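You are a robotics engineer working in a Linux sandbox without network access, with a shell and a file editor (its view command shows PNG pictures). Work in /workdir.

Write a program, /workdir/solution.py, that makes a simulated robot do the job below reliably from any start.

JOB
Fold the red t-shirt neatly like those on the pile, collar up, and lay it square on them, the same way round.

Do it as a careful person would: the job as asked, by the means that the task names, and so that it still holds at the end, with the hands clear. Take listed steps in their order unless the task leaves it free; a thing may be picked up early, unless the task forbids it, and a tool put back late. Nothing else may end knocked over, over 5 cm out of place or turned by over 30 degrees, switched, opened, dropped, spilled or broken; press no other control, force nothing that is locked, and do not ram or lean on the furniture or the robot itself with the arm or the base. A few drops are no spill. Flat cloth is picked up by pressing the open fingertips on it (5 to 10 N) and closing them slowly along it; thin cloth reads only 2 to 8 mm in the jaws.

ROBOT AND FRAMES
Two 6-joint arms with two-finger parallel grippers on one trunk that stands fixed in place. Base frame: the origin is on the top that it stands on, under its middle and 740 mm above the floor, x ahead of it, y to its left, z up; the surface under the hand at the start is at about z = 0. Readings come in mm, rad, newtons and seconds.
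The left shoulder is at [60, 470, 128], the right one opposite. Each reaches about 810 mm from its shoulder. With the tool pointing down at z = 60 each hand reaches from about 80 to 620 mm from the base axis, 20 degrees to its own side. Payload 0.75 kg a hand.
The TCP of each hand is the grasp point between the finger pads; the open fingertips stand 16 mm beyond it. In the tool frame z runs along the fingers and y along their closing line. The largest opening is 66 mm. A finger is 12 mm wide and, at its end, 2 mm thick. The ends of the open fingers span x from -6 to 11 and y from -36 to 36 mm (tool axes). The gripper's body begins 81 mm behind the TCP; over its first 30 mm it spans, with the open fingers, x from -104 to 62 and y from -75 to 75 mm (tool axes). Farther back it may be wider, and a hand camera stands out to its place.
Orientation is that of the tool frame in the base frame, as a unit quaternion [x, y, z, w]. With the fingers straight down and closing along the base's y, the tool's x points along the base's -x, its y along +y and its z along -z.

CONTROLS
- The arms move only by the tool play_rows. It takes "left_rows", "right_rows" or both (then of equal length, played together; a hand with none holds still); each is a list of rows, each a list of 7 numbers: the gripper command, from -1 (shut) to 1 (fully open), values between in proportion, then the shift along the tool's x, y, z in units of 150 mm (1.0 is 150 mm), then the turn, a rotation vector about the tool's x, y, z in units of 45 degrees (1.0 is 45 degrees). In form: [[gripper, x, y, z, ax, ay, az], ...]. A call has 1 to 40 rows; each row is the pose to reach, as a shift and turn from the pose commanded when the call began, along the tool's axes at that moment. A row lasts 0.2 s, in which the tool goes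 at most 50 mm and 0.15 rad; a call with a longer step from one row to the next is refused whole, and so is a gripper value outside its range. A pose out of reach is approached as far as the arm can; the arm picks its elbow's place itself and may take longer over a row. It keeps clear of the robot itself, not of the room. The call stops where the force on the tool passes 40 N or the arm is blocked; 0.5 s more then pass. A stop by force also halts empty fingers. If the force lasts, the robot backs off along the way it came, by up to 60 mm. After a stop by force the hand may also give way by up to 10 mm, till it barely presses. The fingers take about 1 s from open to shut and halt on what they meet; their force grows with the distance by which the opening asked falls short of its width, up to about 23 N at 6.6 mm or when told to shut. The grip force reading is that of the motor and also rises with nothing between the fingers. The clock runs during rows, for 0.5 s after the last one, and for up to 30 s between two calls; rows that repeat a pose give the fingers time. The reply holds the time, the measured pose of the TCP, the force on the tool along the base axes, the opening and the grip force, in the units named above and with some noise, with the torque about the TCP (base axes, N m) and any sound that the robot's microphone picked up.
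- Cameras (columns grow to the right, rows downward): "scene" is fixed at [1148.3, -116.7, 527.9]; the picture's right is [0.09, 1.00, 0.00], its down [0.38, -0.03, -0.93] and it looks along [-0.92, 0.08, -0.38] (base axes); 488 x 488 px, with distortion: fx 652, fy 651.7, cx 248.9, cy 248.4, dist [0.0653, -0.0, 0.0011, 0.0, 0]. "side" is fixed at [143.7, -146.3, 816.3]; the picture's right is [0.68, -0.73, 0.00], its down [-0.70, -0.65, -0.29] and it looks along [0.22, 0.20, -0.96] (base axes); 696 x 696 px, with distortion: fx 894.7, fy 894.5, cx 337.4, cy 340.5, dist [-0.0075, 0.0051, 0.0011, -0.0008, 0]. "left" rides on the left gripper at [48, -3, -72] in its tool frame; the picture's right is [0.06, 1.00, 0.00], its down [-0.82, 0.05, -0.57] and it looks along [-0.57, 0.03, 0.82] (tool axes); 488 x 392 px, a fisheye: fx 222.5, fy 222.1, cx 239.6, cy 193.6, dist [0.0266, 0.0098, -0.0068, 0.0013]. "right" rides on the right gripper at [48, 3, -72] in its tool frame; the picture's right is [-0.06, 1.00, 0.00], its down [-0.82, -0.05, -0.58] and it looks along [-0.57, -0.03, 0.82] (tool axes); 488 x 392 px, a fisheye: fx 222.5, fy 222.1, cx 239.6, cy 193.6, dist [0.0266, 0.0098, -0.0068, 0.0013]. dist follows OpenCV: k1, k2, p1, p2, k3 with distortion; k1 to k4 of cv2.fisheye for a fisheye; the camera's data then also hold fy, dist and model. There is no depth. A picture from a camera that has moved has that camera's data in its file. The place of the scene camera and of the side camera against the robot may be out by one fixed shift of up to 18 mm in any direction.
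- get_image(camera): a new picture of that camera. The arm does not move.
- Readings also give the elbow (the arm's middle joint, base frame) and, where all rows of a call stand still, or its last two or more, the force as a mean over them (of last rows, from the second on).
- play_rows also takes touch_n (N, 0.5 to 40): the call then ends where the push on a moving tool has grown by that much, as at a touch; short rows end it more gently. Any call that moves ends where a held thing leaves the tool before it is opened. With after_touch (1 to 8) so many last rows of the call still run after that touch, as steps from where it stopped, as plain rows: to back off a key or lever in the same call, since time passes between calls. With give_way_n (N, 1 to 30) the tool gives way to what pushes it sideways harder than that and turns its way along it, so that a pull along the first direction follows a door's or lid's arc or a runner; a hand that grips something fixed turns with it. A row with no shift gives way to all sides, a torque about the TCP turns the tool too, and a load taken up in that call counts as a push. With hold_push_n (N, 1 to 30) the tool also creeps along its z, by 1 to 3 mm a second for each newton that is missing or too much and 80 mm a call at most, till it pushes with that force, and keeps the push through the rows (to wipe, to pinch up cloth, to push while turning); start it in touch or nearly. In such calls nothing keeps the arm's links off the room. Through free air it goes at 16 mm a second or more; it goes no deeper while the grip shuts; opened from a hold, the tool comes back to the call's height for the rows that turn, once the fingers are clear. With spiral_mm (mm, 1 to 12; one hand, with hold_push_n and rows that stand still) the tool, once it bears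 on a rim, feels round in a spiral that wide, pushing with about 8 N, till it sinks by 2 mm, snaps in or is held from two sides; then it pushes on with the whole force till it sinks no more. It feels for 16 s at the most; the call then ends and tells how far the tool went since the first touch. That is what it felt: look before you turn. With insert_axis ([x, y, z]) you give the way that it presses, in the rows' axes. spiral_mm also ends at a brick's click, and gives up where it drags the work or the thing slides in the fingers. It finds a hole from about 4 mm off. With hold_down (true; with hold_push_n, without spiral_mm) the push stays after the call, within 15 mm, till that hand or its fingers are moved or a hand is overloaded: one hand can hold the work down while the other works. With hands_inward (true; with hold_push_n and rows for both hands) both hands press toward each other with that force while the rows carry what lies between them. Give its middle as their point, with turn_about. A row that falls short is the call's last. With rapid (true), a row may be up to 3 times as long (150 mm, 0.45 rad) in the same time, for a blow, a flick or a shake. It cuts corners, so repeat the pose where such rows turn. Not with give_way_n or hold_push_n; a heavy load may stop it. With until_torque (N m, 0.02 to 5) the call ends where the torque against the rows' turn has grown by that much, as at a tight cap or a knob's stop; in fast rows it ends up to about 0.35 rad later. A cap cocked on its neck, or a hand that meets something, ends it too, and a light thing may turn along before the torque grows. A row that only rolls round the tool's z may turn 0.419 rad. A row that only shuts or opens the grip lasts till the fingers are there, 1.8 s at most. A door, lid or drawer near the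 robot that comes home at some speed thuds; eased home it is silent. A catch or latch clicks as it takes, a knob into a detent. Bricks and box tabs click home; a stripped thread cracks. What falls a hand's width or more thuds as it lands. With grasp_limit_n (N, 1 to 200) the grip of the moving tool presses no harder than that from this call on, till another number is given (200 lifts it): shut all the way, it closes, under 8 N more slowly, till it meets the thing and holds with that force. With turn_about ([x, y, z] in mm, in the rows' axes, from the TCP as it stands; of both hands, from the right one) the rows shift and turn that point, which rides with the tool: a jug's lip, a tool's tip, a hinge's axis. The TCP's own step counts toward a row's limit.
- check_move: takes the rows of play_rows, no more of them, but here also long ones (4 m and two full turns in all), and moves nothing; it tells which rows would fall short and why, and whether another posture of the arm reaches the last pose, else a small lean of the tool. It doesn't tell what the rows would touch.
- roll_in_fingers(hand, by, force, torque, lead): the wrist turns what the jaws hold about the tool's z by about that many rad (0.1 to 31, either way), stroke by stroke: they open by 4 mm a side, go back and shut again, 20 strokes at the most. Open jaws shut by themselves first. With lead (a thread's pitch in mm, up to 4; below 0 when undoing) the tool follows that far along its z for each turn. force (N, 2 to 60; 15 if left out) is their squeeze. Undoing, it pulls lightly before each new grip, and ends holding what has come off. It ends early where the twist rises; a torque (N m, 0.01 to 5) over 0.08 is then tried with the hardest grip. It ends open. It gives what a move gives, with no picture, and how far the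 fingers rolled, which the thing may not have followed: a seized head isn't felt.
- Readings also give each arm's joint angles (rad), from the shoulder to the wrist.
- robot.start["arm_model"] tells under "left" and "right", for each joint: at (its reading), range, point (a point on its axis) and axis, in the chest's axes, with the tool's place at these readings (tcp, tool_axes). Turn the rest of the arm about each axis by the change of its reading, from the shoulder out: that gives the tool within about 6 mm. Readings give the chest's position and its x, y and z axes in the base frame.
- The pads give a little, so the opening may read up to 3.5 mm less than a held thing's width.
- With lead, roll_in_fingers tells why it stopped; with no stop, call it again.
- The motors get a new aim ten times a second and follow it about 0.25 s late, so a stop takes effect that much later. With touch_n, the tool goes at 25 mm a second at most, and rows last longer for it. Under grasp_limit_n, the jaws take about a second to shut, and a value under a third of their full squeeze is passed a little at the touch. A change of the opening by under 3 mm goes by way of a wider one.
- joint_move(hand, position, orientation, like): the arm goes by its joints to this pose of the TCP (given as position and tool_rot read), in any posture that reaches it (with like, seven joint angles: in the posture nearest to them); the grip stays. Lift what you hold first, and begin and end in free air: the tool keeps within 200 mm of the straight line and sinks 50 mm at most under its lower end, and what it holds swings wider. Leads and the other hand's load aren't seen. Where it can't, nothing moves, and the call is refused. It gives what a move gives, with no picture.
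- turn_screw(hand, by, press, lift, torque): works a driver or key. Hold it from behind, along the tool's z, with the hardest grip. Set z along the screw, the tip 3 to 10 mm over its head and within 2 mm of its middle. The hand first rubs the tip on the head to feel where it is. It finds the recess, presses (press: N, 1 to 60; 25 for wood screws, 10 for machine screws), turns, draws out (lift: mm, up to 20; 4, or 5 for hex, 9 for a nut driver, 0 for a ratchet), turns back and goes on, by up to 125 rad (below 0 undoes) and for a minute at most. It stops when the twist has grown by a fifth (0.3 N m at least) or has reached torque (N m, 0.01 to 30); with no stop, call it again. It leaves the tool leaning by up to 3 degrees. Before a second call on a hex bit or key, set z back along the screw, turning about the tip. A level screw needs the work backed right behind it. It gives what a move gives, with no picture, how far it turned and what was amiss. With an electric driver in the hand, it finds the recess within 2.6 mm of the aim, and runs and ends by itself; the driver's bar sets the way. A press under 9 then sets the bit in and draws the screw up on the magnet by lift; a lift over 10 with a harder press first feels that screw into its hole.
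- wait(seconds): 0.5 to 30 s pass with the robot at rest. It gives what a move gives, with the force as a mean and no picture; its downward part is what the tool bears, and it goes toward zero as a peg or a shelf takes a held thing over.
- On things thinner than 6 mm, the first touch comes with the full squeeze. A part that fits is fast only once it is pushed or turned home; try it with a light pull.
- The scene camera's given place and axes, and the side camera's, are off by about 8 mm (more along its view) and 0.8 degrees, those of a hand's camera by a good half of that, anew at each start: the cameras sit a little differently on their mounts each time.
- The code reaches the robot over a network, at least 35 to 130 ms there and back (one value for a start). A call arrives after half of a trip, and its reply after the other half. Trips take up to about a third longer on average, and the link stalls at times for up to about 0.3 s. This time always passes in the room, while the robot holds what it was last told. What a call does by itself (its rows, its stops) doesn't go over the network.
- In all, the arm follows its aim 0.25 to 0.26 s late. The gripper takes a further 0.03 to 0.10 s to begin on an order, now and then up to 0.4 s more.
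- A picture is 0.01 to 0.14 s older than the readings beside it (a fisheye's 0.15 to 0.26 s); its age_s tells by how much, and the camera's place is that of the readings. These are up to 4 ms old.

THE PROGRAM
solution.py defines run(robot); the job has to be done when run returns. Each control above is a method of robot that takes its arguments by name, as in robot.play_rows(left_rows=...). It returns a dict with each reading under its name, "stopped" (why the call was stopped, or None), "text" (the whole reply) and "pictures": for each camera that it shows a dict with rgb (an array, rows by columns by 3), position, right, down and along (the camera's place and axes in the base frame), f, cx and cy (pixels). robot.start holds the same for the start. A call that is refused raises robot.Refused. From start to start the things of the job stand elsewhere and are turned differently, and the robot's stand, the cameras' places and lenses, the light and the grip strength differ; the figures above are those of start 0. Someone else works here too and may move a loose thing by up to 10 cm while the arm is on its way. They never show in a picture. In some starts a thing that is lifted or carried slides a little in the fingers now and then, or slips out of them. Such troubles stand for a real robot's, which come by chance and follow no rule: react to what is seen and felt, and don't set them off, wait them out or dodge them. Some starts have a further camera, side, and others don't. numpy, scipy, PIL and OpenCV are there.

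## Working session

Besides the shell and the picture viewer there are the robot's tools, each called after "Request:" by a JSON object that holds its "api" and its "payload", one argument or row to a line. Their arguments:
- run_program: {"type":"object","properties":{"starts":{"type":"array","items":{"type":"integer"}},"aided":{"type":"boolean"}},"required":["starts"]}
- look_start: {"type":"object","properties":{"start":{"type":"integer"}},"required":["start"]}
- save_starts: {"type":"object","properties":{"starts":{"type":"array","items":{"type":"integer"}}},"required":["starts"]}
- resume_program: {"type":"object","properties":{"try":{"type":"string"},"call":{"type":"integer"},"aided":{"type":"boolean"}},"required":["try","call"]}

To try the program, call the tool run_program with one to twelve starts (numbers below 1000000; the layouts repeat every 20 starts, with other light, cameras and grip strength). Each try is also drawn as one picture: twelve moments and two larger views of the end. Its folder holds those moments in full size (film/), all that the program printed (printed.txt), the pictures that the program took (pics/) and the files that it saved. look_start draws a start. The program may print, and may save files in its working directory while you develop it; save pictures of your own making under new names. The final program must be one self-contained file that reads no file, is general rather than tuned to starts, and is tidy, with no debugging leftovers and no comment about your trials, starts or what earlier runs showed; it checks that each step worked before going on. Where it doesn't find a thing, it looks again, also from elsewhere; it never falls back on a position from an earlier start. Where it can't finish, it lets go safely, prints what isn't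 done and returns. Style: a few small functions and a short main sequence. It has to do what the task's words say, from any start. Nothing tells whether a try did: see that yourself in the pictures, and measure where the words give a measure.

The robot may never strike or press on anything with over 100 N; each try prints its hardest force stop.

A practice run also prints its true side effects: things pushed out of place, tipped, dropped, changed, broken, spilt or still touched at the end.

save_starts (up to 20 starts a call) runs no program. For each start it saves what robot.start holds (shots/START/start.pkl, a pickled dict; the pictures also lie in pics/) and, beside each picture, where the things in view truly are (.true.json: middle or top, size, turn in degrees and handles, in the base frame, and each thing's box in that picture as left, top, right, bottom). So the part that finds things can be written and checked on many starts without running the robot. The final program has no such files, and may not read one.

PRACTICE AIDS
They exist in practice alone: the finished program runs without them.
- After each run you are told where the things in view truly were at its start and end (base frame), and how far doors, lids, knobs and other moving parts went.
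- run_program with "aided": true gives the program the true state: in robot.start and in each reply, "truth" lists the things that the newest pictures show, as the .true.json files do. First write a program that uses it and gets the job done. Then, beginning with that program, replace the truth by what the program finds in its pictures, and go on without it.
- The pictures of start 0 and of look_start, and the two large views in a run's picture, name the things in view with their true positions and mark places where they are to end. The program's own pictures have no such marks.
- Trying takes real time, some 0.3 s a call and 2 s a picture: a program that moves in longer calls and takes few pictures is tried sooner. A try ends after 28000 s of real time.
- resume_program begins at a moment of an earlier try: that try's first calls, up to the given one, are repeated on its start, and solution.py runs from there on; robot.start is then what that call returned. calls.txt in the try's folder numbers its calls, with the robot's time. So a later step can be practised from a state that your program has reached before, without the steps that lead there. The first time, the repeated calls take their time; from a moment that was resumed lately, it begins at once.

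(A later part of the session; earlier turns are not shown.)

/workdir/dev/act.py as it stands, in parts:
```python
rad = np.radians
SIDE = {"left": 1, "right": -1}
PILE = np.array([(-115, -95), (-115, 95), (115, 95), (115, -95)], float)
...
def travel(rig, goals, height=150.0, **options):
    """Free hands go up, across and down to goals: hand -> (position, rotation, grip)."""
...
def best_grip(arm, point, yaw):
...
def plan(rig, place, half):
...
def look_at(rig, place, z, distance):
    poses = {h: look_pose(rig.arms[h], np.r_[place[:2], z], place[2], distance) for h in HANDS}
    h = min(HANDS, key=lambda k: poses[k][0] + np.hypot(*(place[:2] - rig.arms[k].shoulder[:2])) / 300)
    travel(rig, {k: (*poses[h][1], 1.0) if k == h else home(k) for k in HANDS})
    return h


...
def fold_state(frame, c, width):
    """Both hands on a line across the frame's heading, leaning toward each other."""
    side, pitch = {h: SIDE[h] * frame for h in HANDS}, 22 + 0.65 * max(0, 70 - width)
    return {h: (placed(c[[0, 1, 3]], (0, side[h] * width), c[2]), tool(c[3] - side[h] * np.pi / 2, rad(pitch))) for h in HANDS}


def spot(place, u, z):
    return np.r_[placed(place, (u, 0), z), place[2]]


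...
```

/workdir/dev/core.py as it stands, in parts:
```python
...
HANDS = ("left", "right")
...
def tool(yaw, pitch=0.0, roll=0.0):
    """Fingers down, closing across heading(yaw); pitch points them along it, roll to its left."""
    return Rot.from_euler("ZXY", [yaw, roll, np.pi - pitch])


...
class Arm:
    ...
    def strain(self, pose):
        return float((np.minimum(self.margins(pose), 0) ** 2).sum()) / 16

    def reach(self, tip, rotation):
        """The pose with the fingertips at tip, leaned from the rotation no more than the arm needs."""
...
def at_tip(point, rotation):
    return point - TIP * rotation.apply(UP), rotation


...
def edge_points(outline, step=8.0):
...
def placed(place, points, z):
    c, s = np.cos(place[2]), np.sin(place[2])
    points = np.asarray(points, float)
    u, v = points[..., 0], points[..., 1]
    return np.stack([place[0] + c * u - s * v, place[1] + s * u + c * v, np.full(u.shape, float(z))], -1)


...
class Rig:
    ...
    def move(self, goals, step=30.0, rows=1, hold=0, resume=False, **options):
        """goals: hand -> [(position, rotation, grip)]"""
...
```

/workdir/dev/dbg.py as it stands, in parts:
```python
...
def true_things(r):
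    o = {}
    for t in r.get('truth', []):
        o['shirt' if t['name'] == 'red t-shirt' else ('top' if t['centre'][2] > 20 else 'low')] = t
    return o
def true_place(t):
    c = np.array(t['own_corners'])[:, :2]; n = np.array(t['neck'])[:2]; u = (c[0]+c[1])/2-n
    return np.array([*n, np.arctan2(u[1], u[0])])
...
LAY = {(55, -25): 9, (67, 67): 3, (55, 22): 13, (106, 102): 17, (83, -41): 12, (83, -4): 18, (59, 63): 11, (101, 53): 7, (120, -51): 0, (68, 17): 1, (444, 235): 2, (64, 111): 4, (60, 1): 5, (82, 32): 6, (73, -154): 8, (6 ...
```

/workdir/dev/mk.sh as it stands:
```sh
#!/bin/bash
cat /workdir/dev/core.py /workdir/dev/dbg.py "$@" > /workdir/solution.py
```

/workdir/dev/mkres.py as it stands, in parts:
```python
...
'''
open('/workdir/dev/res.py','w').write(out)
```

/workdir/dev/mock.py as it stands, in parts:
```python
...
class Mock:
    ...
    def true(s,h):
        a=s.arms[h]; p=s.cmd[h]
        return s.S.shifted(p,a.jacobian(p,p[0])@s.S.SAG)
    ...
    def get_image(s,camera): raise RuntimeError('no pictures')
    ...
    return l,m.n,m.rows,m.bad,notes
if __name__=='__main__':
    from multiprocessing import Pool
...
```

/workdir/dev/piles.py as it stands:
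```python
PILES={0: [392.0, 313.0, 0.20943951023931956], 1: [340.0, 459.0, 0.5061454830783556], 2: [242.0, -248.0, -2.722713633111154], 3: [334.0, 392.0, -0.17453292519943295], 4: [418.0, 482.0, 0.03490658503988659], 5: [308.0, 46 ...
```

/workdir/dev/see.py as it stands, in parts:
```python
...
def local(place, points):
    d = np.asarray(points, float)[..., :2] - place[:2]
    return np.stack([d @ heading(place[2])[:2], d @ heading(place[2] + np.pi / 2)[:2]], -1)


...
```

```bash
cd /workdir && cat > dev/t_stage.py <<'EOF'
import sys, pickle, json
src = ''.join(open('/workdir/dev/'+f).read() for f in ('core.py','dbg.py','see.py','act.py','piles.py'))
exec(src)
log = lambda *a: None
class R: pass
def course(place, way, length, turn, n=6):
    f = np.linspace(0, 1, n)
    chord = f*length*np.sinc(f*turn/2/np.pi)
    a = place[2]+way+f*turn/2
    return np.c_[place[0]+chord*np.cos(a), place[1]+chord*np.sin(a), place[2]+f*turn]
def lay_cost(rig, place, strip):
    facing = np.sign(np.cos(place[2])); cost = 0; leans=[]
    for u, z in ((-118, 304), (96, 68)):
        for h, (tip, rotation) in fold_state(facing, spot(place, u, z), 58).items():
            pose = rig.arms[h].reach(tip, rotation)
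            lean = np.degrees((pose[1]*rotation.inv()).magnitude()); leans.append(round(lean))
            cost += rig.arms[h].strain(pose) + (lean/(30 if z > 100 else 15))**2
    return cost, leans
def one(l):
    r = R(); r.start = pickle.load(open(f'/workdir/shots/{l}/start.pkl','rb'))
    T = json.load(open(f'/workdir/shots/{l}/pics/000_side.true.json'))
    T = T['things'] if isinstance(T, dict) else T
    tp = true_place(true_things({'truth': T})['shirt']); rig = Rig(r); pile = np.array(PILES[l])
    yaw = (tp[2] + np.pi / 2) % np.pi - np.pi / 2
    out = 'L%d pile %s %d' % (l, pile[:2], np.degrees(pile[2]))
    for hs in (HANDS, HANDS[::-1]):
        c = min(sum(best_grip(rig.arms[h], p, yaw)[0] for h, p in zip(hs, placed(tp, [(40, side*79), (408, side*79)], 2))) for side in (1,-1))
        a1 = SIDE[hs[1]] * (np.pi / 2 - np.sign(np.cos(pile[2])) * rad(62))
        strip = np.array([310, -60*np.sign(pile[1]), a1])
        way = -np.sign(pile[1]*np.cos(pile[2]))*np.pi/2
        opts = []
        for L in range(0, 401, 20):
            for t in range(-60, 61, 10):
                if abs(rad(t)) > L/220: continue
                C = course(pile, way, L, rad(t)); g = C[-1]
                gap = min((np.abs(local(strip, placed(q, edge_points(PILE, 30)[0], 0))) - (225, 85)).max(1).min() for q in C[-2:])
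                if gap < 25 and L or abs(g[1]) > 300: continue
                k, leans = lay_cost(rig, g, strip)
                opts.append((k+L/300+(t/40)**2, L, t, g[:2].round(), round(np.degrees(g[2])), leans, round(gap)))
        out += '\n   neck %s grip %.1f -> %s' % (hs[0], c, min(opts, key=lambda o: o[0]) if opts else None)
    return out
if __name__ == '__main__':
    from multiprocessing import Pool
    for o in Pool(2).imap(one, range(20)): print(o.replace('np.float64',''))
EOF
time python3 dev/t_stage.py
```

```text
L0 pile [392. 313.] 12
   neck left grip 2.8 -> ((1.3458333333333323), 160, -30, array([384., 155.]), -18, [0, 15, 0, 0], 29)
   neck right grip 2.5 -> ((31.578664020602954), 60, -10, array([399., 254.]), 2, [0, 32, 0, 52], 36)
L1 pile [340. 459.] 29
   neck left grip 0.0 -> ((2.694444444444443), 300, -40, array([386., 169.]), -11, [0, 15, 0, 10], 33)
   neck right grip 0.0 -> ((4.858333333333325), 220, -50, array([355., 246.]), -21, [0, 37, 0, 15], 26)
L2 pile [ 242. -248.] -156
   neck left grip 0.8 -> ((1.1388888888888853), 0, 0, array([ 242., -248.]), -156, [25, 0, 10, 0], 56)
   neck right grip 29.9 -> ((0.4493748885605512), 80, -10, array([ 216., -172.]), -166, [10, 0, 0, 0], 28)
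L3 pile [334. 392.] -10
   neck left grip 0.1 -> ((1.1992013976523703), 180, 0, array([303., 215.]), -10, [0, 20, 0, 5], 33)
   neck right grip 3.0 -> ((1.1992013976523703), 180, 0, array([303., 215.]), -10, [0, 20, 0, 5], 25)
L4 pile [418. 482.] 2
   neck left grip 1.5 -> ((1.656944444444443), 320, -20, array([374., 167.]), -18, [0, 17, 0, 0], 34)
   neck right grip 1.0 -> ((4.957931763036418), 260, -40, array([339., 240.]), -38, [0, 52, 0, 2], 29)
L5 pile [308. 460.] -29
   neck left grip 0.6 -> ((1.6402777777777762), 240, 20, array([230., 234.]), -9, [0, 22, 0, 2], 26)
   neck right grip 0.0 -> ((1.4698653367697536), 260, 20, array([224., 215.]), -9, [0, 17, 0, 0], 63)
L6 pile [319. 549.] -19
   neck left grip 0.2 -> ((1.9347222222222193), 320, 10, array([242., 239.]), -9, [0, 25, 0, 5], 36)
   neck right grip 0.8 -> ((1.5124999999999993), 360, 10, array([232., 200.]), -9, [0, 15, 0, 0], 46)
L7 pile [346. 432.] -7
   neck left grip 2.0 -> ((1.5180555555555535), 220, -10, array([300., 217.]), -17, [0, 25, 0, 3], 43)
   neck right grip 2.7 -> ((1.5180555555555535), 220, -10, array([300., 217.]), -17, [0, 25, 0, 3], 27)
L8 pile [268. 295.] 4
   neck left grip 2.4 -> ((1.079166666666665), 80, -20, array([260., 216.]), -16, [0, 22, 0, 0], 26)
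   neck right grip 1.0 -> ((0.5694444444444439), 100, -10, array([266., 195.]), -6, [0, 12, 0, 0], 27)
L9 pile [344. 394.] -20
   neck left grip 0.0 -> ((1.2322538583706293), 200, 0, array([276., 206.]), -20, [0, 22, 0, 0], 26)
   neck right grip 0.1 -> ((1.2322538583706293), 200, 0, array([276., 206.]), -20, [0, 22, 0, 0], 28)
L10 pile [366. 451.] 6
   neck left grip 1.0 -> ((1.6722222222222207), 260, -20, array([348., 193.]), -14, [0, 20, 0, 5], 40)
   neck right grip 2.0 -> ((2.9228177545877156), 220, -30, array([332., 236.]), -24, [0, 35, 0, 7], 27)
L11 pile [327. 384.] -11
   neck left grip 0.6 -> ((1.3569444444444425), 180, -10, array([277., 211.]), -21, [0, 25, 0, 0], 33)
   neck right grip 2.0 -> ((1.3569444444444425), 180, -10, array([277., 211.]), -21, [0, 25, 0, 0], 31)
L12 pile [394. 402.] 4
   neck left grip 1.6 -> ((1.2999999999999994), 240, -20, array([369., 165.]), -16, [0, 15, 0, 0], 28)
   neck right grip 0.0 -> ((5.456944444444434), 160, -40, array([351., 251.]), -36, [0, 57, 0, 7], 33)
L13 pile [329. 444.] 2
   neck left grip 0.7 -> ((1.4527777777777762), 240, -10, array([316., 205.]), -8, [0, 17, 0, 7], 29)
   neck right grip 0.5 -> ((1.8513888888888865), 220, -20, array([299., 227.]), -18, [0, 27, 0, 3], 36)
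L14 pile [383. 373.] 25
   neck left grip 0.6 -> ((2.2140043861210694), 220, -40, array([402., 158.]), -15, [0, 17, 0, 5], 36)
   neck right grip 1.3 -> ((13.8642851804592), 120, -30, array([404., 256.]), -5, [0, 35, 0, 50], 35)
L15 pile [393. 470.] 14
   neck left grip 1.0 -> ((1.9135113551858522), 320, -30, array([393., 154.]), -15, [0, 15, 0, 2], 28)
   neck right grip 2.0 -> ((6.764013181394421), 220, -50, array([356., 260.]), -35, [0, 60, 0, 10], 38)
L16 pile [373. 495.] 8
   neck left grip 1.6 -> ((1.7071218505648478), 320, -20, array([362., 177.]), -12, [0, 15, 0, 5], 30)
   neck right grip 2.0 -> ((3.2502319683774954), 260, -30, array([342., 240.]), -22, [0, 35, 0, 10], 26)
L17 pile [369. 534.] 8
   neck left grip 3.5 -> ((1.81111111111111), 360, -20, array([356., 176.]), -12, [0, 15, 0, 5], 27)
   neck right grip 1.6 -> ((3.197590289852167), 300, -30, array([333., 240.]), -22, [0, 35, 0, 7], 30)
L18 pile [312. 417.] 17
   neck left grip 0.6 -> ((1.768055555555554), 220, -30, array([320., 200.]), -13, [0, 20, 0, 2], 31)
   neck right grip 0.0 -> ((2.6666666666666634), 200, -40, array([302., 221.]), -23, [0, 30, 0, 0], 28)
L19 pile [313. 364.] 5
   neck left grip 0.3 -> ((1.2277777777777763), 160, -20, array([299., 205.]), -15, [0, 20, 0, 0], 30)
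   neck right grip 3.8 -> ((1.522222222222219), 140, -20, array([301., 225.]), -15, [0, 25, 0, 5], 34)
real	0m36.852s
user	1m11.958s
sys	0m0.127s
```

```bash
cd /workdir && cat > dev/e9.py <<'EOF'
def mock_setup(m, l):
    m.get_image = lambda camera: {'pictures': {camera: None}}
def run(robot):
    T = true_things(robot.start); rig = Rig(robot)
    tp = true_place(T['shirt']); s = LAY[(int(tp[0]), int(tp[1]))]
    pile = np.array(PILES[s]); shots = []
    def grab(tag, hands=HANDS):
        for h in hands:
            shots.append((tag, h, {k: v for k, v in rig.reply.items() if k.endswith(('_position', '_tool_rot'))}, robot.get_image(camera=h)['pictures'][h]))
    for i, (p, yaw, pitch, roll) in enumerate([([300, 130, 250], 0, -15, -15), ([200, 150, 200], 0, 0, 0), ([280, 190, 340], -80, 20, 0), ([400, 190, 190], -90, 0, 0), ([270, 420, 310], 0, -15, 0)]):
        rig.move({h: [(np.array([p[0], p[1] * m, p[2]], float), tool(rad(yaw * m), rad(pitch), rad(roll * m)), 1.)] for h, m in SIDE.items()}, step=45, hold=1)
        grab('P%d' % i)
    h = look_at(rig, pile, 38, 380); grab('pile', [h])
    way = -np.sign(pile[1]*np.cos(pile[2]))*np.pi/2
    for tag, w in (('pull', way), ('push', -way)):
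        p = pile+[0, 0, w]; lead = 1 if tag == 'pull' else -1
        travel(rig, {h: (*rig.arms[h].reach(placed(p, (-125, 0), 130), tool(p[2]+(lead < 0)*np.pi, rad(18 if lead > 0 else -24))), 1.0)}); grab(tag, [h])
    (c, side, hs, g), yaw = plan(rig, tp, 79)
    pts = placed(tp, [(40, side * 79), (408, side * 79)], 60)
    travel(rig, {h: (*at_tip(p, tool(yaw + x[1], x[2])), .6) for h, p, x in zip(hs, pts, g)}); grab('hover')
    pickle.dump(dict(layout=s, shirt=tp, pile=pile, shots=shots, start={k: v for k, v in robot.start.items() if k != 'pictures'}), open('data.pkl', 'wb'))
EOF
dev/mk.sh dev/see.py dev/act.py dev/piles.py dev/e9.py && python3 dev/mock.py
```

```text
layout 0 calls 9 rows 105
layout 1 calls 9 rows 101
layout 2 calls 9 rows 107
     travel 394 20 {'r bodypole': (11, -10)}
layout 3 calls 9 rows 104
layout 4 calls 9 rows 104
layout 5 calls 9 rows 109
layout 6 calls 9 rows 105
layout 7 calls 9 rows 104
layout 8 calls 9 rows 106
layout 9 calls 9 rows 109
layout 10 calls 9 rows 104
layout 11 calls 9 rows 104
layout 12 calls 9 rows 104
layout 13 calls 9 rows 104
     travel 394 19 {'r span': (17, -7)}
layout 14 calls 9 rows 101
layout 15 calls 9 rows 104
layout 16 calls 9 rows 104
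layout 17 calls 9 rows 106
layout 18 calls 9 rows 104
layout 19 calls 9 rows 104
```

```bash
cd /workdir && sed -i 's/^    (c, side, hs, g), yaw = plan(rig, tp, 79)/    travel(rig, {k: home(k) for k in HANDS})\n&/' dev/e9.py && dev/mk.sh dev/see.py dev/act.py dev/piles.py dev/e9.py && python3 dev/mock.py 2 13
```

```text
layout 2 calls 10 rows 121
layout 13 calls 10 rows 114
     travel 394 16 {'r span': (14, -7)}
```

Request:
{"api": "run_program", "payload": {
  "starts": [20,21,22,23,24,25,26,27,29,30,31,32],
  "aided": true
}}

```text
start 20: the program ran to its end; ended at 29 s after 25 calls; force stops 0; side effects: none; picture: runs/011_start20/film.png
truly, at the start (base frame, mm): red t-shirt middle [323.0, -59.0, 2.0], its own corners (two of the hem, then the upper outer ends) [[548.0, -233.0, 2.0], [560.0, 99.0, 2.0], [217.0, 198.0, 3.0], [199.0, -307.0, 3.0]], the middle of its top edge [120.0, -51.0, 2.0], 100% lying open; folded red t-shirt middle [391.0, 313.0, 31.0], turned 102.0 degrees; folded red t-shirt middle [389.0, 315.0, 10.0], turned 99.0 degrees
truly, at the end (base frame, mm): red t-shirt middle [323.0, -59.0, 2.0], its own corners (two of the hem, then the upper outer ends) [[548.0, -233.0, 2.0], [560.0, 99.0, 2.0], [217.0, 198.0, 3.0], [199.0, -307.0, 3.0]], the middle of its top edge [120.0, -51.0, 2.0], 100% lying open; folded red t-shirt middle [391.0, 313.0, 31.0], turned 102.0 degrees; folded red t-shirt middle [389.0, 315.0, 10.0], turned 99.0 degrees

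start 21: the program ran to its end; ended at 30 s after 25 calls; force stops 0; side effects: none; picture: runs/011_start21/film.png
truly, at the start (base frame, mm): red t-shirt middle [271.0, 11.0, 2.0], its own corners (two of the hem, then the upper outer ends) [[497.0, -162.0, 2.0], [507.0, 171.0, 2.0], [164.0, 267.0, 3.0], [149.0, -238.0, 3.0]], the middle of its top edge [68.0, 17.0, 2.0], 100% lying open; folded red t-shirt middle [340.0, 459.0, 31.0], turned 119.0 degrees; folded red t-shirt middle [338.0, 470.0, 10.0], turned 116.0 degrees
truly, at the end (base frame, mm): red t-shirt middle [271.0, 11.0, 2.0], its own corners (two of the hem, then the upper outer ends) [[497.0, -162.0, 2.0], [507.0, 171.0, 2.0], [164.0, 267.0, 3.0], [149.0, -238.0, 3.0]], the middle of its top edge [68.0, 17.0, 2.0], 100% lying open; folded red t-shirt middle [340.0, 459.0, 31.0], turned 119.0 degrees; folded red t-shirt middle [338.0, 470.0, 10.0], turned 116.0 degrees

start 22: the program ran to its end; ended at 33 s after 25 calls; force stops 0; side effects: none; picture: runs/011_start22/film.png
truly, at the start (base frame, mm): red t-shirt middle [244.0, 203.0, 2.0], its own corners (two of the hem, then the upper outer ends) [[-11.0, 331.0, 2.0], [42.0, 2.0, 2.0], [397.0, -28.0, 3.0], [317.0, 470.0, 3.0]], the middle of its top edge [444.0, 235.0, 2.0], 100% lying open; folded red t-shirt middle [242.0, -248.0, 31.0], turned -66.0 degrees; folded red t-shirt middle [244.0, -258.0, 10.0], turned -69.0 degrees
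truly, at the end (base frame, mm): red t-shirt middle [244.0, 203.0, 2.0], its own corners (two of the hem, then the upper outer ends) [[-11.0, 331.0, 2.0], [42.0, 2.0, 2.0], [397.0, -28.0, 3.0], [317.0, 470.0, 3.0]], the middle of its top edge [444.0, 235.0, 2.0], 100% lying open; folded red t-shirt middle [242.0, -248.0, 31.0], turned -66.0 degrees; folded red t-shirt middle [244.0, -258.0, 10.0], turned -69.0 degrees

start 23: the program ran to its end; ended at 30 s after 25 calls; force stops 0; side effects: none; picture: runs/011_start23/film.png
truly, at the start (base frame, mm): red t-shirt middle [269.0, 44.0, 2.0], its own corners (two of the hem, then the upper outer ends) [[480.0, -148.0, 2.0], [518.0, 183.0, 2.0], [184.0, 308.0, 3.0], [126.0, -194.0, 3.0]], the middle of its top edge [67.0, 67.0, 2.0], 100% lying open; folded red t-shirt middle [333.0, 392.0, 31.0], turned 80.0 degrees; folded red t-shirt middle [337.0, 405.0, 10.0], turned 78.0 degrees
truly, at the end (base frame, mm): red t-shirt middle [269.0, 44.0, 2.0], its own corners (two of the hem, then the upper outer ends) [[480.0, -148.0, 2.0], [518.0, 183.0, 2.0], [184.0, 308.0, 3.0], [126.0, -194.0, 3.0]], the middle of its top edge [67.0, 67.0, 2.0], 100% lying open

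start 24: the program crashed; ended at 0 s after 0 calls; force stops 0; side effects: none; picture: runs/011_start24/film.png
truly, at the start (base frame, mm): red t-shirt middle [267.0, 96.0, 2.0], its own corners (two of the hem, then the upper outer ends) [[486.0, -86.0, 2.0], [510.0, 246.0, 2.0], [171.0, 356.0, 3.0], [134.0, -147.0, 3.0]], the middle of its top edge [65.0, 111.0, 2.0], 100% lying open; folded red t-shirt middle [419.0, 482.0, 31.0], turned 92.0 degrees; folded red t-shirt middle [419.0, 490.0, 10.0], turned 90.0 degrees
truly, at the end (base frame, mm): red t-shirt middle [267.0, 96.0, 2.0], its own corners (two of the hem, then the upper outer ends) [[486.0, -86.0, 2.0], [510.0, 246.0, 2.0], [171.0, 356.0, 3.0], [134.0, -147.0, 3.0]], the middle of its top edge [65.0, 111.0, 2.0], 100% lying open; folded red t-shirt middle [419.0, 482.0, 31.0], turned 92.0 degrees; folded red t-shirt middle [419.0, 490.0, 10.0], turned 90.0 degrees
Traceback (most recent call last):
  File "solution.py", line 579, in run
    tp = true_place(T['shirt']); s = LAY[(int(tp[0]), int(tp[1]))]
                                     ~~~^^^^^^^^^^^^^^^^^^^^^^^^^^
KeyError: (65, 111)

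start 25: the program ran to its end; ended at 32 s after 25 calls; force stops 0; side effects: none; picture: runs/011_start25/film.png
truly, at the start (base frame, mm): red t-shirt middle [262.0, 25.0, 2.0], its own corners (two of the hem, then the upper outer ends) [[512.0, -112.0, 2.0], [472.0, 218.0, 2.0], [118.0, 262.0, 3.0], [178.0, -239.0, 3.0]], the middle of its top edge [60.0, 1.0, 2.0], 100% lying open; folded red t-shirt middle [308.0, 460.0, 31.0], turned 61.0 degrees; folded red t-shirt middle [315.0, 462.0, 10.0], turned 59.0 degrees
truly, at the end (base frame, mm): red t-shirt middle [262.0, 25.0, 2.0], its own corners (two of the hem, then the upper outer ends) [[512.0, -112.0, 2.0], [472.0, 218.0, 2.0], [118.0, 262.0, 3.0], [178.0, -239.0, 3.0]], the middle of its top edge [60.0, 1.0, 2.0], 100% lying open; folded red t-shirt middle [308.0, 460.0, 31.0], turned 61.0 degrees; folded red t-shirt middle [315.0, 462.0, 10.0], turned 59.0 degrees

start 26: the program crashed; ended at 0 s after 0 calls; force stops 0; side effects: none; picture: runs/011_start26/film.png
truly, at the start (base frame, mm): red t-shirt middle [285.0, 27.0, 2.0], its own corners (two of the hem, then the upper outer ends) [[512.0, -145.0, 2.0], [521.0, 188.0, 2.0], [177.0, 282.0, 3.0], [164.0, -222.0, 3.0]], the middle of its top edge [82.0, 33.0, 2.0], 100% lying open; folded red t-shirt middle [319.0, 549.0, 31.0], turned 71.0 degrees; folded red t-shirt middle [324.0, 555.0, 10.0], turned 69.0 degrees
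truly, at the end (base frame, mm): red t-shirt middle [285.0, 27.0, 2.0], its own corners (two of the hem, then the upper outer ends) [[512.0, -145.0, 2.0], [521.0, 188.0, 2.0], [177.0, 282.0, 3.0], [164.0, -222.0, 3.0]], the middle of its top edge [82.0, 33.0, 2.0], 100% lying open; folded red t-shirt middle [319.0, 549.0, 31.0], turned 71.0 degrees; folded red t-shirt middle [324.0, 555.0, 10.0], turned 69.0 degrees
Traceback (most recent call last):
  File "solution.py", line 579, in run
    tp = true_place(T['shirt']); s = LAY[(int(tp[0]), int(tp[1]))]
                                     ~~~^^^^^^^^^^^^^^^^^^^^^^^^^^
KeyError: (82, 33)

start 27: the program ran to its end; ended at 29 s after 25 calls; force stops 0; side effects: none; picture: runs/011_start27/film.png
truly, at the start (base frame, mm): red t-shirt middle [304.0, 62.0, 2.0], its own corners (two of the hem, then the upper outer ends) [[542.0, -94.0, 2.0], [528.0, 238.0, 2.0], [178.0, 309.0, 3.0], [200.0, -195.0, 3.0]], the middle of its top edge [101.0, 53.0, 2.0], 100% lying open; folded red t-shirt middle [346.0, 432.0, 31.0], turned 83.0 degrees; folded red t-shirt middle [348.0, 447.0, 10.0], turned 80.0 degrees
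truly, at the end (base frame, mm): red t-shirt middle [304.0, 62.0, 2.0], its own corners (two of the hem, then the upper outer ends) [[542.0, -94.0, 2.0], [528.0, 238.0, 2.0], [178.0, 309.0, 3.0], [200.0, -195.0, 3.0]], the middle of its top edge [101.0, 53.0, 2.0], 100% lying open

start 29: the program ran to its end; ended at 30 s after 25 calls; force stops 0; side effects: none; picture: runs/011_start29/film.png
truly, at the start (base frame, mm): red t-shirt middle [258.0, -15.0, 2.0], its own corners (two of the hem, then the upper outer ends) [[497.0, -171.0, 2.0], [481.0, 162.0, 2.0], [131.0, 231.0, 3.0], [155.0, -273.0, 3.0]], the middle of its top edge [55.0, -25.0, 2.0], 100% lying open; folded red t-shirt middle [344.0, 394.0, 31.0], turned 70.0 degrees; folded red t-shirt middle [350.0, 398.0, 10.0], turned 68.0 degrees
truly, at the end (base frame, mm): red t-shirt middle [258.0, -15.0, 2.0], its own corners (two of the hem, then the upper outer ends) [[497.0, -171.0, 2.0], [481.0, 162.0, 2.0], [131.0, 231.0, 3.0], [155.0, -273.0, 3.0]], the middle of its top edge [55.0, -25.0, 2.0], 100% lying open

start 30: the program ran to its end; ended at 30 s after 25 calls; force stops 0; side effects: none; picture: runs/011_start30/film.png
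truly, at the start (base frame, mm): red t-shirt middle [266.0, 60.0, 2.0], its own corners (two of the hem, then the upper outer ends) [[503.0, -99.0, 2.0], [492.0, 234.0, 2.0], [143.0, 308.0, 3.0], [160.0, -196.0, 3.0]], the middle of its top edge [63.0, 53.0, 2.0], 100% lying open; folded red t-shirt middle [366.0, 451.0, 31.0], turned 96.0 degrees; folded red t-shirt middle [364.0, 456.0, 10.0], turned 94.0 degrees
truly, at the end (base frame, mm): red t-shirt middle [266.0, 60.0, 2.0], its own corners (two of the hem, then the upper outer ends) [[503.0, -99.0, 2.0], [492.0, 234.0, 2.0], [143.0, 308.0, 3.0], [160.0, -196.0, 3.0]], the middle of its top edge [63.0, 53.0, 2.0], 100% lying open

start 31: the program ran to its end; ended at 29 s after 25 calls; force stops 0; side effects: none; picture: runs/011_start31/film.png
truly, at the start (base frame, mm): red t-shirt middle [262.0, 60.0, 2.0], its own corners (two of the hem, then the upper outer ends) [[491.0, -109.0, 2.0], [495.0, 224.0, 2.0], [150.0, 314.0, 3.0], [144.0, -191.0, 3.0]], the middle of its top edge [59.0, 63.0, 2.0], 100% lying open; folded red t-shirt middle [327.0, 384.0, 31.0], turned 79.0 degrees; folded red t-shirt middle [330.0, 396.0, 10.0], turned 76.0 degrees
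truly, at the end (base frame, mm): red t-shirt middle [262.0, 60.0, 2.0], its own corners (two of the hem, then the upper outer ends) [[491.0, -109.0, 2.0], [495.0, 224.0, 2.0], [150.0, 314.0, 3.0], [144.0, -191.0, 3.0]], the middle of its top edge [59.0, 63.0, 2.0], 100% lying open; folded red t-shirt middle [327.0, 384.0, 31.0], turned 79.0 degrees; folded red t-shirt middle [330.0, 396.0, 10.0], turned 76.0 degrees

start 32: the program ran to its end; ended at 31 s after 25 calls; force stops 0; side effects: none; picture: runs/011_start32/film.png
truly, at the start (base frame, mm): red t-shirt middle [282.0, 0.0, 2.0], its own corners (two of the hem, then the upper outer ends) [[542.0, -117.0, 2.0], [476.0, 209.0, 2.0], [119.0, 224.0, 3.0], [220.0, -270.0, 3.0]], the middle of its top edge [83.0, -41.0, 2.0], 100% lying open; folded red t-shirt middle [394.0, 402.0, 31.0], turned 94.0 degrees; folded red t-shirt middle [392.0, 408.0, 10.0], turned 91.0 degrees
truly, at the end (base frame, mm): red t-shirt middle [282.0, 0.0, 2.0], its own corners (two of the hem, then the upper outer ends) [[542.0, -117.0, 2.0], [476.0, 209.0, 2.0], [119.0, 224.0, 3.0], [220.0, -270.0, 3.0]], the middle of its top edge [83.0, -41.0, 2.0], 100% lying open; folded red t-shirt middle [394.0, 402.0, 31.0], turned 94.0 degrees; folded red t-shirt middle [392.0, 408.0, 10.0], turned 91.0 degrees
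```

Request:
{"api": "run_program", "payload": {
  "starts": [33,34,35,36,37,38,28,39,42,40,57,46],
  "aided": true
}}

```text
start 33: the program ran to its end; ended at 32 s after 25 calls; force stops 0; side effects: none; picture: runs/012_start33/film.png
truly, at the start (base frame, mm): red t-shirt middle [257.0, 45.0, 2.0], its own corners (two of the hem, then the upper outer ends) [[506.0, -93.0, 2.0], [467.0, 238.0, 2.0], [113.0, 283.0, 3.0], [173.0, -219.0, 3.0]], the middle of its top edge [55.0, 22.0, 2.0], 100% lying open; folded red t-shirt middle [329.0, 444.0, 31.0], turned 92.0 degrees; folded red t-shirt middle [329.0, 452.0, 10.0], turned 89.0 degrees
truly, at the end (base frame, mm): red t-shirt middle [257.0, 45.0, 2.0], its own corners (two of the hem, then the upper outer ends) [[506.0, -93.0, 2.0], [467.0, 238.0, 2.0], [113.0, 283.0, 3.0], [173.0, -219.0, 3.0]], the middle of its top edge [55.0, 22.0, 2.0], 100% lying open; folded red t-shirt middle [329.0, 444.0, 31.0], turned 92.0 degrees; folded red t-shirt middle [329.0, 452.0, 10.0], turned 89.0 degrees

start 34: the program ran to its end; ended at 28 s after 25 calls; force stops 0; side effects: none; picture: runs/012_start34/film.png
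truly, at the start (base frame, mm): red t-shirt middle [296.0, 31.0, 2.0], its own corners (two of the hem, then the upper outer ends) [[525.0, -139.0, 2.0], [530.0, 194.0, 2.0], [185.0, 285.0, 3.0], [177.0, -219.0, 3.0]], the middle of its top edge [93.0, 34.0, 2.0], 100% lying open; folded red t-shirt middle [383.0, 373.0, 31.0], turned 115.0 degrees; folded red t-shirt middle [380.0, 383.0, 10.0], turned 113.0 degrees
truly, at the end (base frame, mm): red t-shirt middle [296.0, 31.0, 2.0], its own corners (two of the hem, then the upper outer ends) [[525.0, -139.0, 2.0], [530.0, 194.0, 2.0], [185.0, 285.0, 3.0], [177.0, -219.0, 3.0]], the middle of its top edge [93.0, 34.0, 2.0], 100% lying open; folded red t-shirt middle [383.0, 373.0, 31.0], turned 115.0 degrees; folded red t-shirt middle [380.0, 383.0, 10.0], turned 113.0 degrees

start 35: the program ran to its end; ended at 30 s after 25 calls; force stops 0; side effects: none; picture: runs/012_start35/film.png
truly, at the start (base frame, mm): red t-shirt middle [265.0, 63.0, 2.0], its own corners (two of the hem, then the upper outer ends) [[499.0, -100.0, 2.0], [494.0, 233.0, 2.0], [146.0, 313.0, 3.0], [154.0, -191.0, 3.0]], the middle of its top edge [62.0, 60.0, 2.0], 100% lying open; folded red t-shirt middle [393.0, 470.0, 31.0], turned 105.0 degrees; folded red t-shirt middle [391.0, 473.0, 10.0], turned 102.0 degrees
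truly, at the end (base frame, mm): red t-shirt middle [265.0, 63.0, 2.0], its own corners (two of the hem, then the upper outer ends) [[499.0, -100.0, 2.0], [494.0, 233.0, 2.0], [146.0, 313.0, 3.0], [154.0, -191.0, 3.0]], the middle of its top edge [62.0, 60.0, 2.0], 100% lying open

start 36: the program ran to its end; ended at 30 s after 25 calls; force stops 0; side effects: none; picture: runs/012_start36/film.png
truly, at the start (base frame, mm): red t-shirt middle [281.0, 72.0, 2.0], its own corners (two of the hem, then the upper outer ends) [[518.0, -86.0, 2.0], [506.0, 246.0, 2.0], [158.0, 320.0, 3.0], [175.0, -184.0, 3.0]], the middle of its top edge [78.0, 65.0, 2.0], 100% lying open; folded red t-shirt middle [373.0, 495.0, 31.0], turned 98.0 degrees; folded red t-shirt middle [371.0, 498.0, 10.0], turned 95.0 degrees
truly, at the end (base frame, mm): red t-shirt middle [281.0, 72.0, 2.0], its own corners (two of the hem, then the upper outer ends) [[518.0, -86.0, 2.0], [506.0, 246.0, 2.0], [158.0, 320.0, 3.0], [175.0, -184.0, 3.0]], the middle of its top edge [78.0, 65.0, 2.0], 100% lying open

start 37: the program ran to its end; ended at 30 s after 25 calls; force stops 0; side effects: none; picture: runs/012_start37/film.png
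truly, at the start (base frame, mm): red t-shirt middle [309.0, 103.0, 2.0], its own corners (two of the hem, then the upper outer ends) [[541.0, -62.0, 2.0], [540.0, 270.0, 2.0], [193.0, 355.0, 3.0], [195.0, -150.0, 3.0]], the middle of its top edge [106.0, 102.0, 2.0], 100% lying open; folded red t-shirt middle [369.0, 534.0, 31.0], turned 98.0 degrees; folded red t-shirt middle [367.0, 537.0, 10.0], turned 96.0 degrees
truly, at the end (base frame, mm): red t-shirt middle [309.0, 103.0, 2.0], its own corners (two of the hem, then the upper outer ends) [[541.0, -62.0, 2.0], [540.0, 270.0, 2.0], [193.0, 355.0, 3.0], [195.0, -150.0, 3.0]], the middle of its top edge [106.0, 102.0, 2.0], 100% lying open

start 38: the program ran to its end; ended at 31 s after 25 calls; force stops 0; side effects: none; picture: runs/012_start38/film.png
truly, at the start (base frame, mm): red t-shirt middle [285.0, 16.0, 2.0], its own corners (two of the hem, then the upper outer ends) [[532.0, -126.0, 2.0], [499.0, 205.0, 2.0], [146.0, 256.0, 3.0], [196.0, -246.0, 3.0]], the middle of its top edge [83.0, -4.0, 2.0], 100% lying open; folded red t-shirt middle [312.0, 417.0, 31.0], turned 107.0 degrees; folded red t-shirt middle [310.0, 421.0, 10.0], turned 105.0 degrees
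truly, at the end (base frame, mm): red t-shirt middle [285.0, 16.0, 2.0], its own corners (two of the hem, then the upper outer ends) [[532.0, -126.0, 2.0], [499.0, 205.0, 2.0], [146.0, 256.0, 3.0], [196.0, -246.0, 3.0]], the middle of its top edge [83.0, -4.0, 2.0], 100% lying open; folded red t-shirt middle [312.0, 417.0, 31.0], turned 107.0 degrees; folded red t-shirt middle [310.0, 421.0, 10.0], turned 105.0 degrees

start 28: the program ran to its end; ended at 31 s after 25 calls; force stops 0; side effects: none; picture: runs/012_start28/film.png
truly, at the start (base frame, mm): red t-shirt middle [266.0, -91.0, 2.0], its own corners (two of the hem, then the upper outer ends) [[538.0, -178.0, 2.0], [435.0, 139.0, 2.0], [79.0, 114.0, 3.0], [235.0, -366.0, 3.0]], the middle of its top edge [73.0, -154.0, 2.0], 100% lying open; folded red t-shirt middle [268.0, 295.0, 31.0], turned 94.0 degrees; folded red t-shirt middle [266.0, 301.0, 10.0], turned 92.0 degrees
truly, at the end (base frame, mm): red t-shirt middle [266.0, -91.0, 2.0], its own corners (two of the hem, then the upper outer ends) [[538.0, -178.0, 2.0], [435.0, 139.0, 2.0], [79.0, 114.0, 3.0], [235.0, -366.0, 3.0]], the middle of its top edge [73.0, -154.0, 2.0], 100% lying open; folded red t-shirt middle [268.0, 295.0, 31.0], turned 94.0 degrees; folded red t-shirt middle [266.0, 301.0, 10.0], turned 92.0 degrees

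start 39: the program ran to its end; ended at 31 s after 25 calls; force stops 0; side effects: none; picture: runs/012_start39/film.png
truly, at the start (base frame, mm): red t-shirt middle [287.0, -149.0, 2.0], its own corners (two of the hem, then the upper outer ends) [[546.0, -269.0, 2.0], [483.0, 58.0, 2.0], [127.0, 77.0, 3.0], [222.0, -418.0, 3.0]], the middle of its top edge [88.0, -187.0, 2.0], 100% lying open; folded red t-shirt middle [313.0, 364.0, 31.0], turned 95.0 degrees; folded red t-shirt middle [311.0, 370.0, 10.0], turned 92.0 degrees
truly, at the end (base frame, mm): red t-shirt middle [287.0, -149.0, 2.0], its own corners (two of the hem, then the upper outer ends) [[546.0, -269.0, 2.0], [483.0, 58.0, 2.0], [127.0, 77.0, 3.0], [222.0, -418.0, 3.0]], the middle of its top edge [88.0, -187.0, 2.0], 100% lying open; folded red t-shirt middle [313.0, 364.0, 31.0], turned 95.0 degrees; folded red t-shirt middle [311.0, 370.0, 10.0], turned 92.0 degrees

start 42: the program ran to its end; ended at 32 s after 25 calls; force stops 0; side effects: none; picture: runs/012_start42/film.png
truly, at the start (base frame, mm): red t-shirt middle [244.0, 203.0, 2.0], its own corners (two of the hem, then the upper outer ends) [[-11.0, 331.0, 2.0], [42.0, 2.0, 2.0], [397.0, -28.0, 3.0], [317.0, 470.0, 3.0]], the middle of its top edge [444.0, 235.0, 2.0], 100% lying open; folded red t-shirt middle [242.0, -248.0, 31.0], turned -66.0 degrees; folded red t-shirt middle [244.0, -258.0, 10.0], turned -69.0 degrees
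truly, at the end (base frame, mm): red t-shirt middle [244.0, 203.0, 2.0], its own corners (two of the hem, then the upper outer ends) [[-11.0, 331.0, 2.0], [42.0, 2.0, 2.0], [397.0, -28.0, 3.0], [317.0, 470.0, 3.0]], the middle of its top edge [444.0, 235.0, 2.0], 100% lying open; folded red t-shirt middle [242.0, -248.0, 31.0], turned -66.0 degrees; folded red t-shirt middle [244.0, -258.0, 10.0], turned -69.0 degrees

start 40: the program ran to its end; ended at 30 s after 25 calls; force stops 0; side effects: none; picture: runs/012_start40/film.png
truly, at the start (base frame, mm): red t-shirt middle [323.0, -59.0, 2.0], its own corners (two of the hem, then the upper outer ends) [[548.0, -233.0, 2.0], [560.0, 99.0, 2.0], [217.0, 198.0, 3.0], [199.0, -307.0, 3.0]], the middle of its top edge [120.0, -51.0, 2.0], 100% lying open; folded red t-shirt middle [391.0, 313.0, 31.0], turned 102.0 degrees; folded red t-shirt middle [389.0, 315.0, 10.0], turned 99.0 degrees
truly, at the end (base frame, mm): red t-shirt middle [323.0, -59.0, 2.0], its own corners (two of the hem, then the upper outer ends) [[548.0, -233.0, 2.0], [560.0, 99.0, 2.0], [217.0, 198.0, 3.0], [199.0, -307.0, 3.0]], the middle of its top edge [120.0, -51.0, 2.0], 100% lying open; folded red t-shirt middle [391.0, 313.0, 31.0], turned 102.0 degrees; folded red t-shirt middle [389.0, 315.0, 10.0], turned 99.0 degrees

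start 57: the program ran to its end; ended at 31 s after 25 calls; force stops 0; side effects: none; picture: runs/012_start57/film.png
truly, at the start (base frame, mm): red t-shirt middle [309.0, 103.0, 2.0], its own corners (two of the hem, then the upper outer ends) [[541.0, -63.0, 2.0], [540.0, 270.0, 2.0], [193.0, 355.0, 3.0], [195.0, -150.0, 3.0]], the middle of its top edge [106.0, 102.0, 2.0], 100% lying open; folded red t-shirt middle [369.0, 534.0, 31.0], turned 98.0 degrees; folded red t-shirt middle [367.0, 537.0, 10.0], turned 96.0 degrees
truly, at the end (base frame, mm): red t-shirt middle [309.0, 103.0, 2.0], its own corners (two of the hem, then the upper outer ends) [[541.0, -63.0, 2.0], [540.0, 270.0, 2.0], [193.0, 355.0, 3.0], [195.0, -150.0, 3.0]], the middle of its top edge [106.0, 102.0, 2.0], 100% lying open

start 46: the program crashed; ended at 0 s after 0 calls; force stops 0; side effects: none; picture: runs/012_start46/film.png
truly, at the start (base frame, mm): red t-shirt middle [285.0, 27.0, 2.0], its own corners (two of the hem, then the upper outer ends) [[512.0, -145.0, 2.0], [521.0, 188.0, 2.0], [177.0, 282.0, 3.0], [164.0, -222.0, 3.0]], the middle of its top edge [82.0, 33.0, 2.0], 100% lying open; folded red t-shirt middle [319.0, 549.0, 31.0], turned 71.0 degrees
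truly, at the end (base frame, mm): red t-shirt middle [285.0, 27.0, 2.0], its own corners (two of the hem, then the upper outer ends) [[512.0, -145.0, 2.0], [521.0, 188.0, 2.0], [177.0, 282.0, 3.0], [164.0, -222.0, 3.0]], the middle of its top edge [82.0, 33.0, 2.0], 100% lying open; folded red t-shirt middle [319.0, 549.0, 31.0], turned 71.0 degrees
Traceback (most recent call last):
  File "solution.py", line 579, in run
    tp = true_place(T['shirt']); s = LAY[(int(tp[0]), int(tp[1]))]
                                     ~~~^^^^^^^^^^^^^^^^^^^^^^^^^^
KeyError: (82, 33)
```

```bash
cd /workdir && mkdir -p data && for f in runs/01[12]_start*/data.pkl; do s=$(echo $f | sed 's/.*start\([0-9]*\).*/\1/'); cp $f data/$s.pkl; done; ls data; python3 - <<'EOF'
import pickle, cv2, numpy as np
rows=[]
for s in (20,22,37,25):
    D=pickle.load(open(f'/workdir/data/{s}.pkl','rb'))
    h0='right' if D['pile'][1]<0 else 'left'
    ims=[cv2.resize(p['rgb'][:,:,::-1],None,fx=.48,fy=.48,interpolation=cv2.INTER_AREA) for t,h,r,p in D['shots'] if h==h0 and t!='hover']
    rows.append(np.hstack(ims))
cv2.imwrite('/workdir/view/a.png',np.vstack(rows))
import glob
ims=[]
for f in sorted(glob.glob('/workdir/data/*.pkl')):
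    D=pickle.load(open(f,'rb'))
    ims+= [cv2.resize(p['rgb'][:,:,::-1],None,fx=.55,fy=.55,interpolation=cv2.INTER_AREA) for t,h,r,p in D['shots'] if t=='pile']
cv2.imwrite('/workdir/view/b.png',np.vstack([np.hstack(ims[i:i+7]) for i in (0,7,14)]))
EOF
```

```text
20.pkl
21.pkl
22.pkl
23.pkl
25.pkl
27.pkl
28.pkl
29.pkl
30.pkl
31.pkl
32.pkl
33.pkl
34.pkl
35.pkl
36.pkl
37.pkl
38.pkl
39.pkl
40.pkl
42.pkl
57.pkl
```

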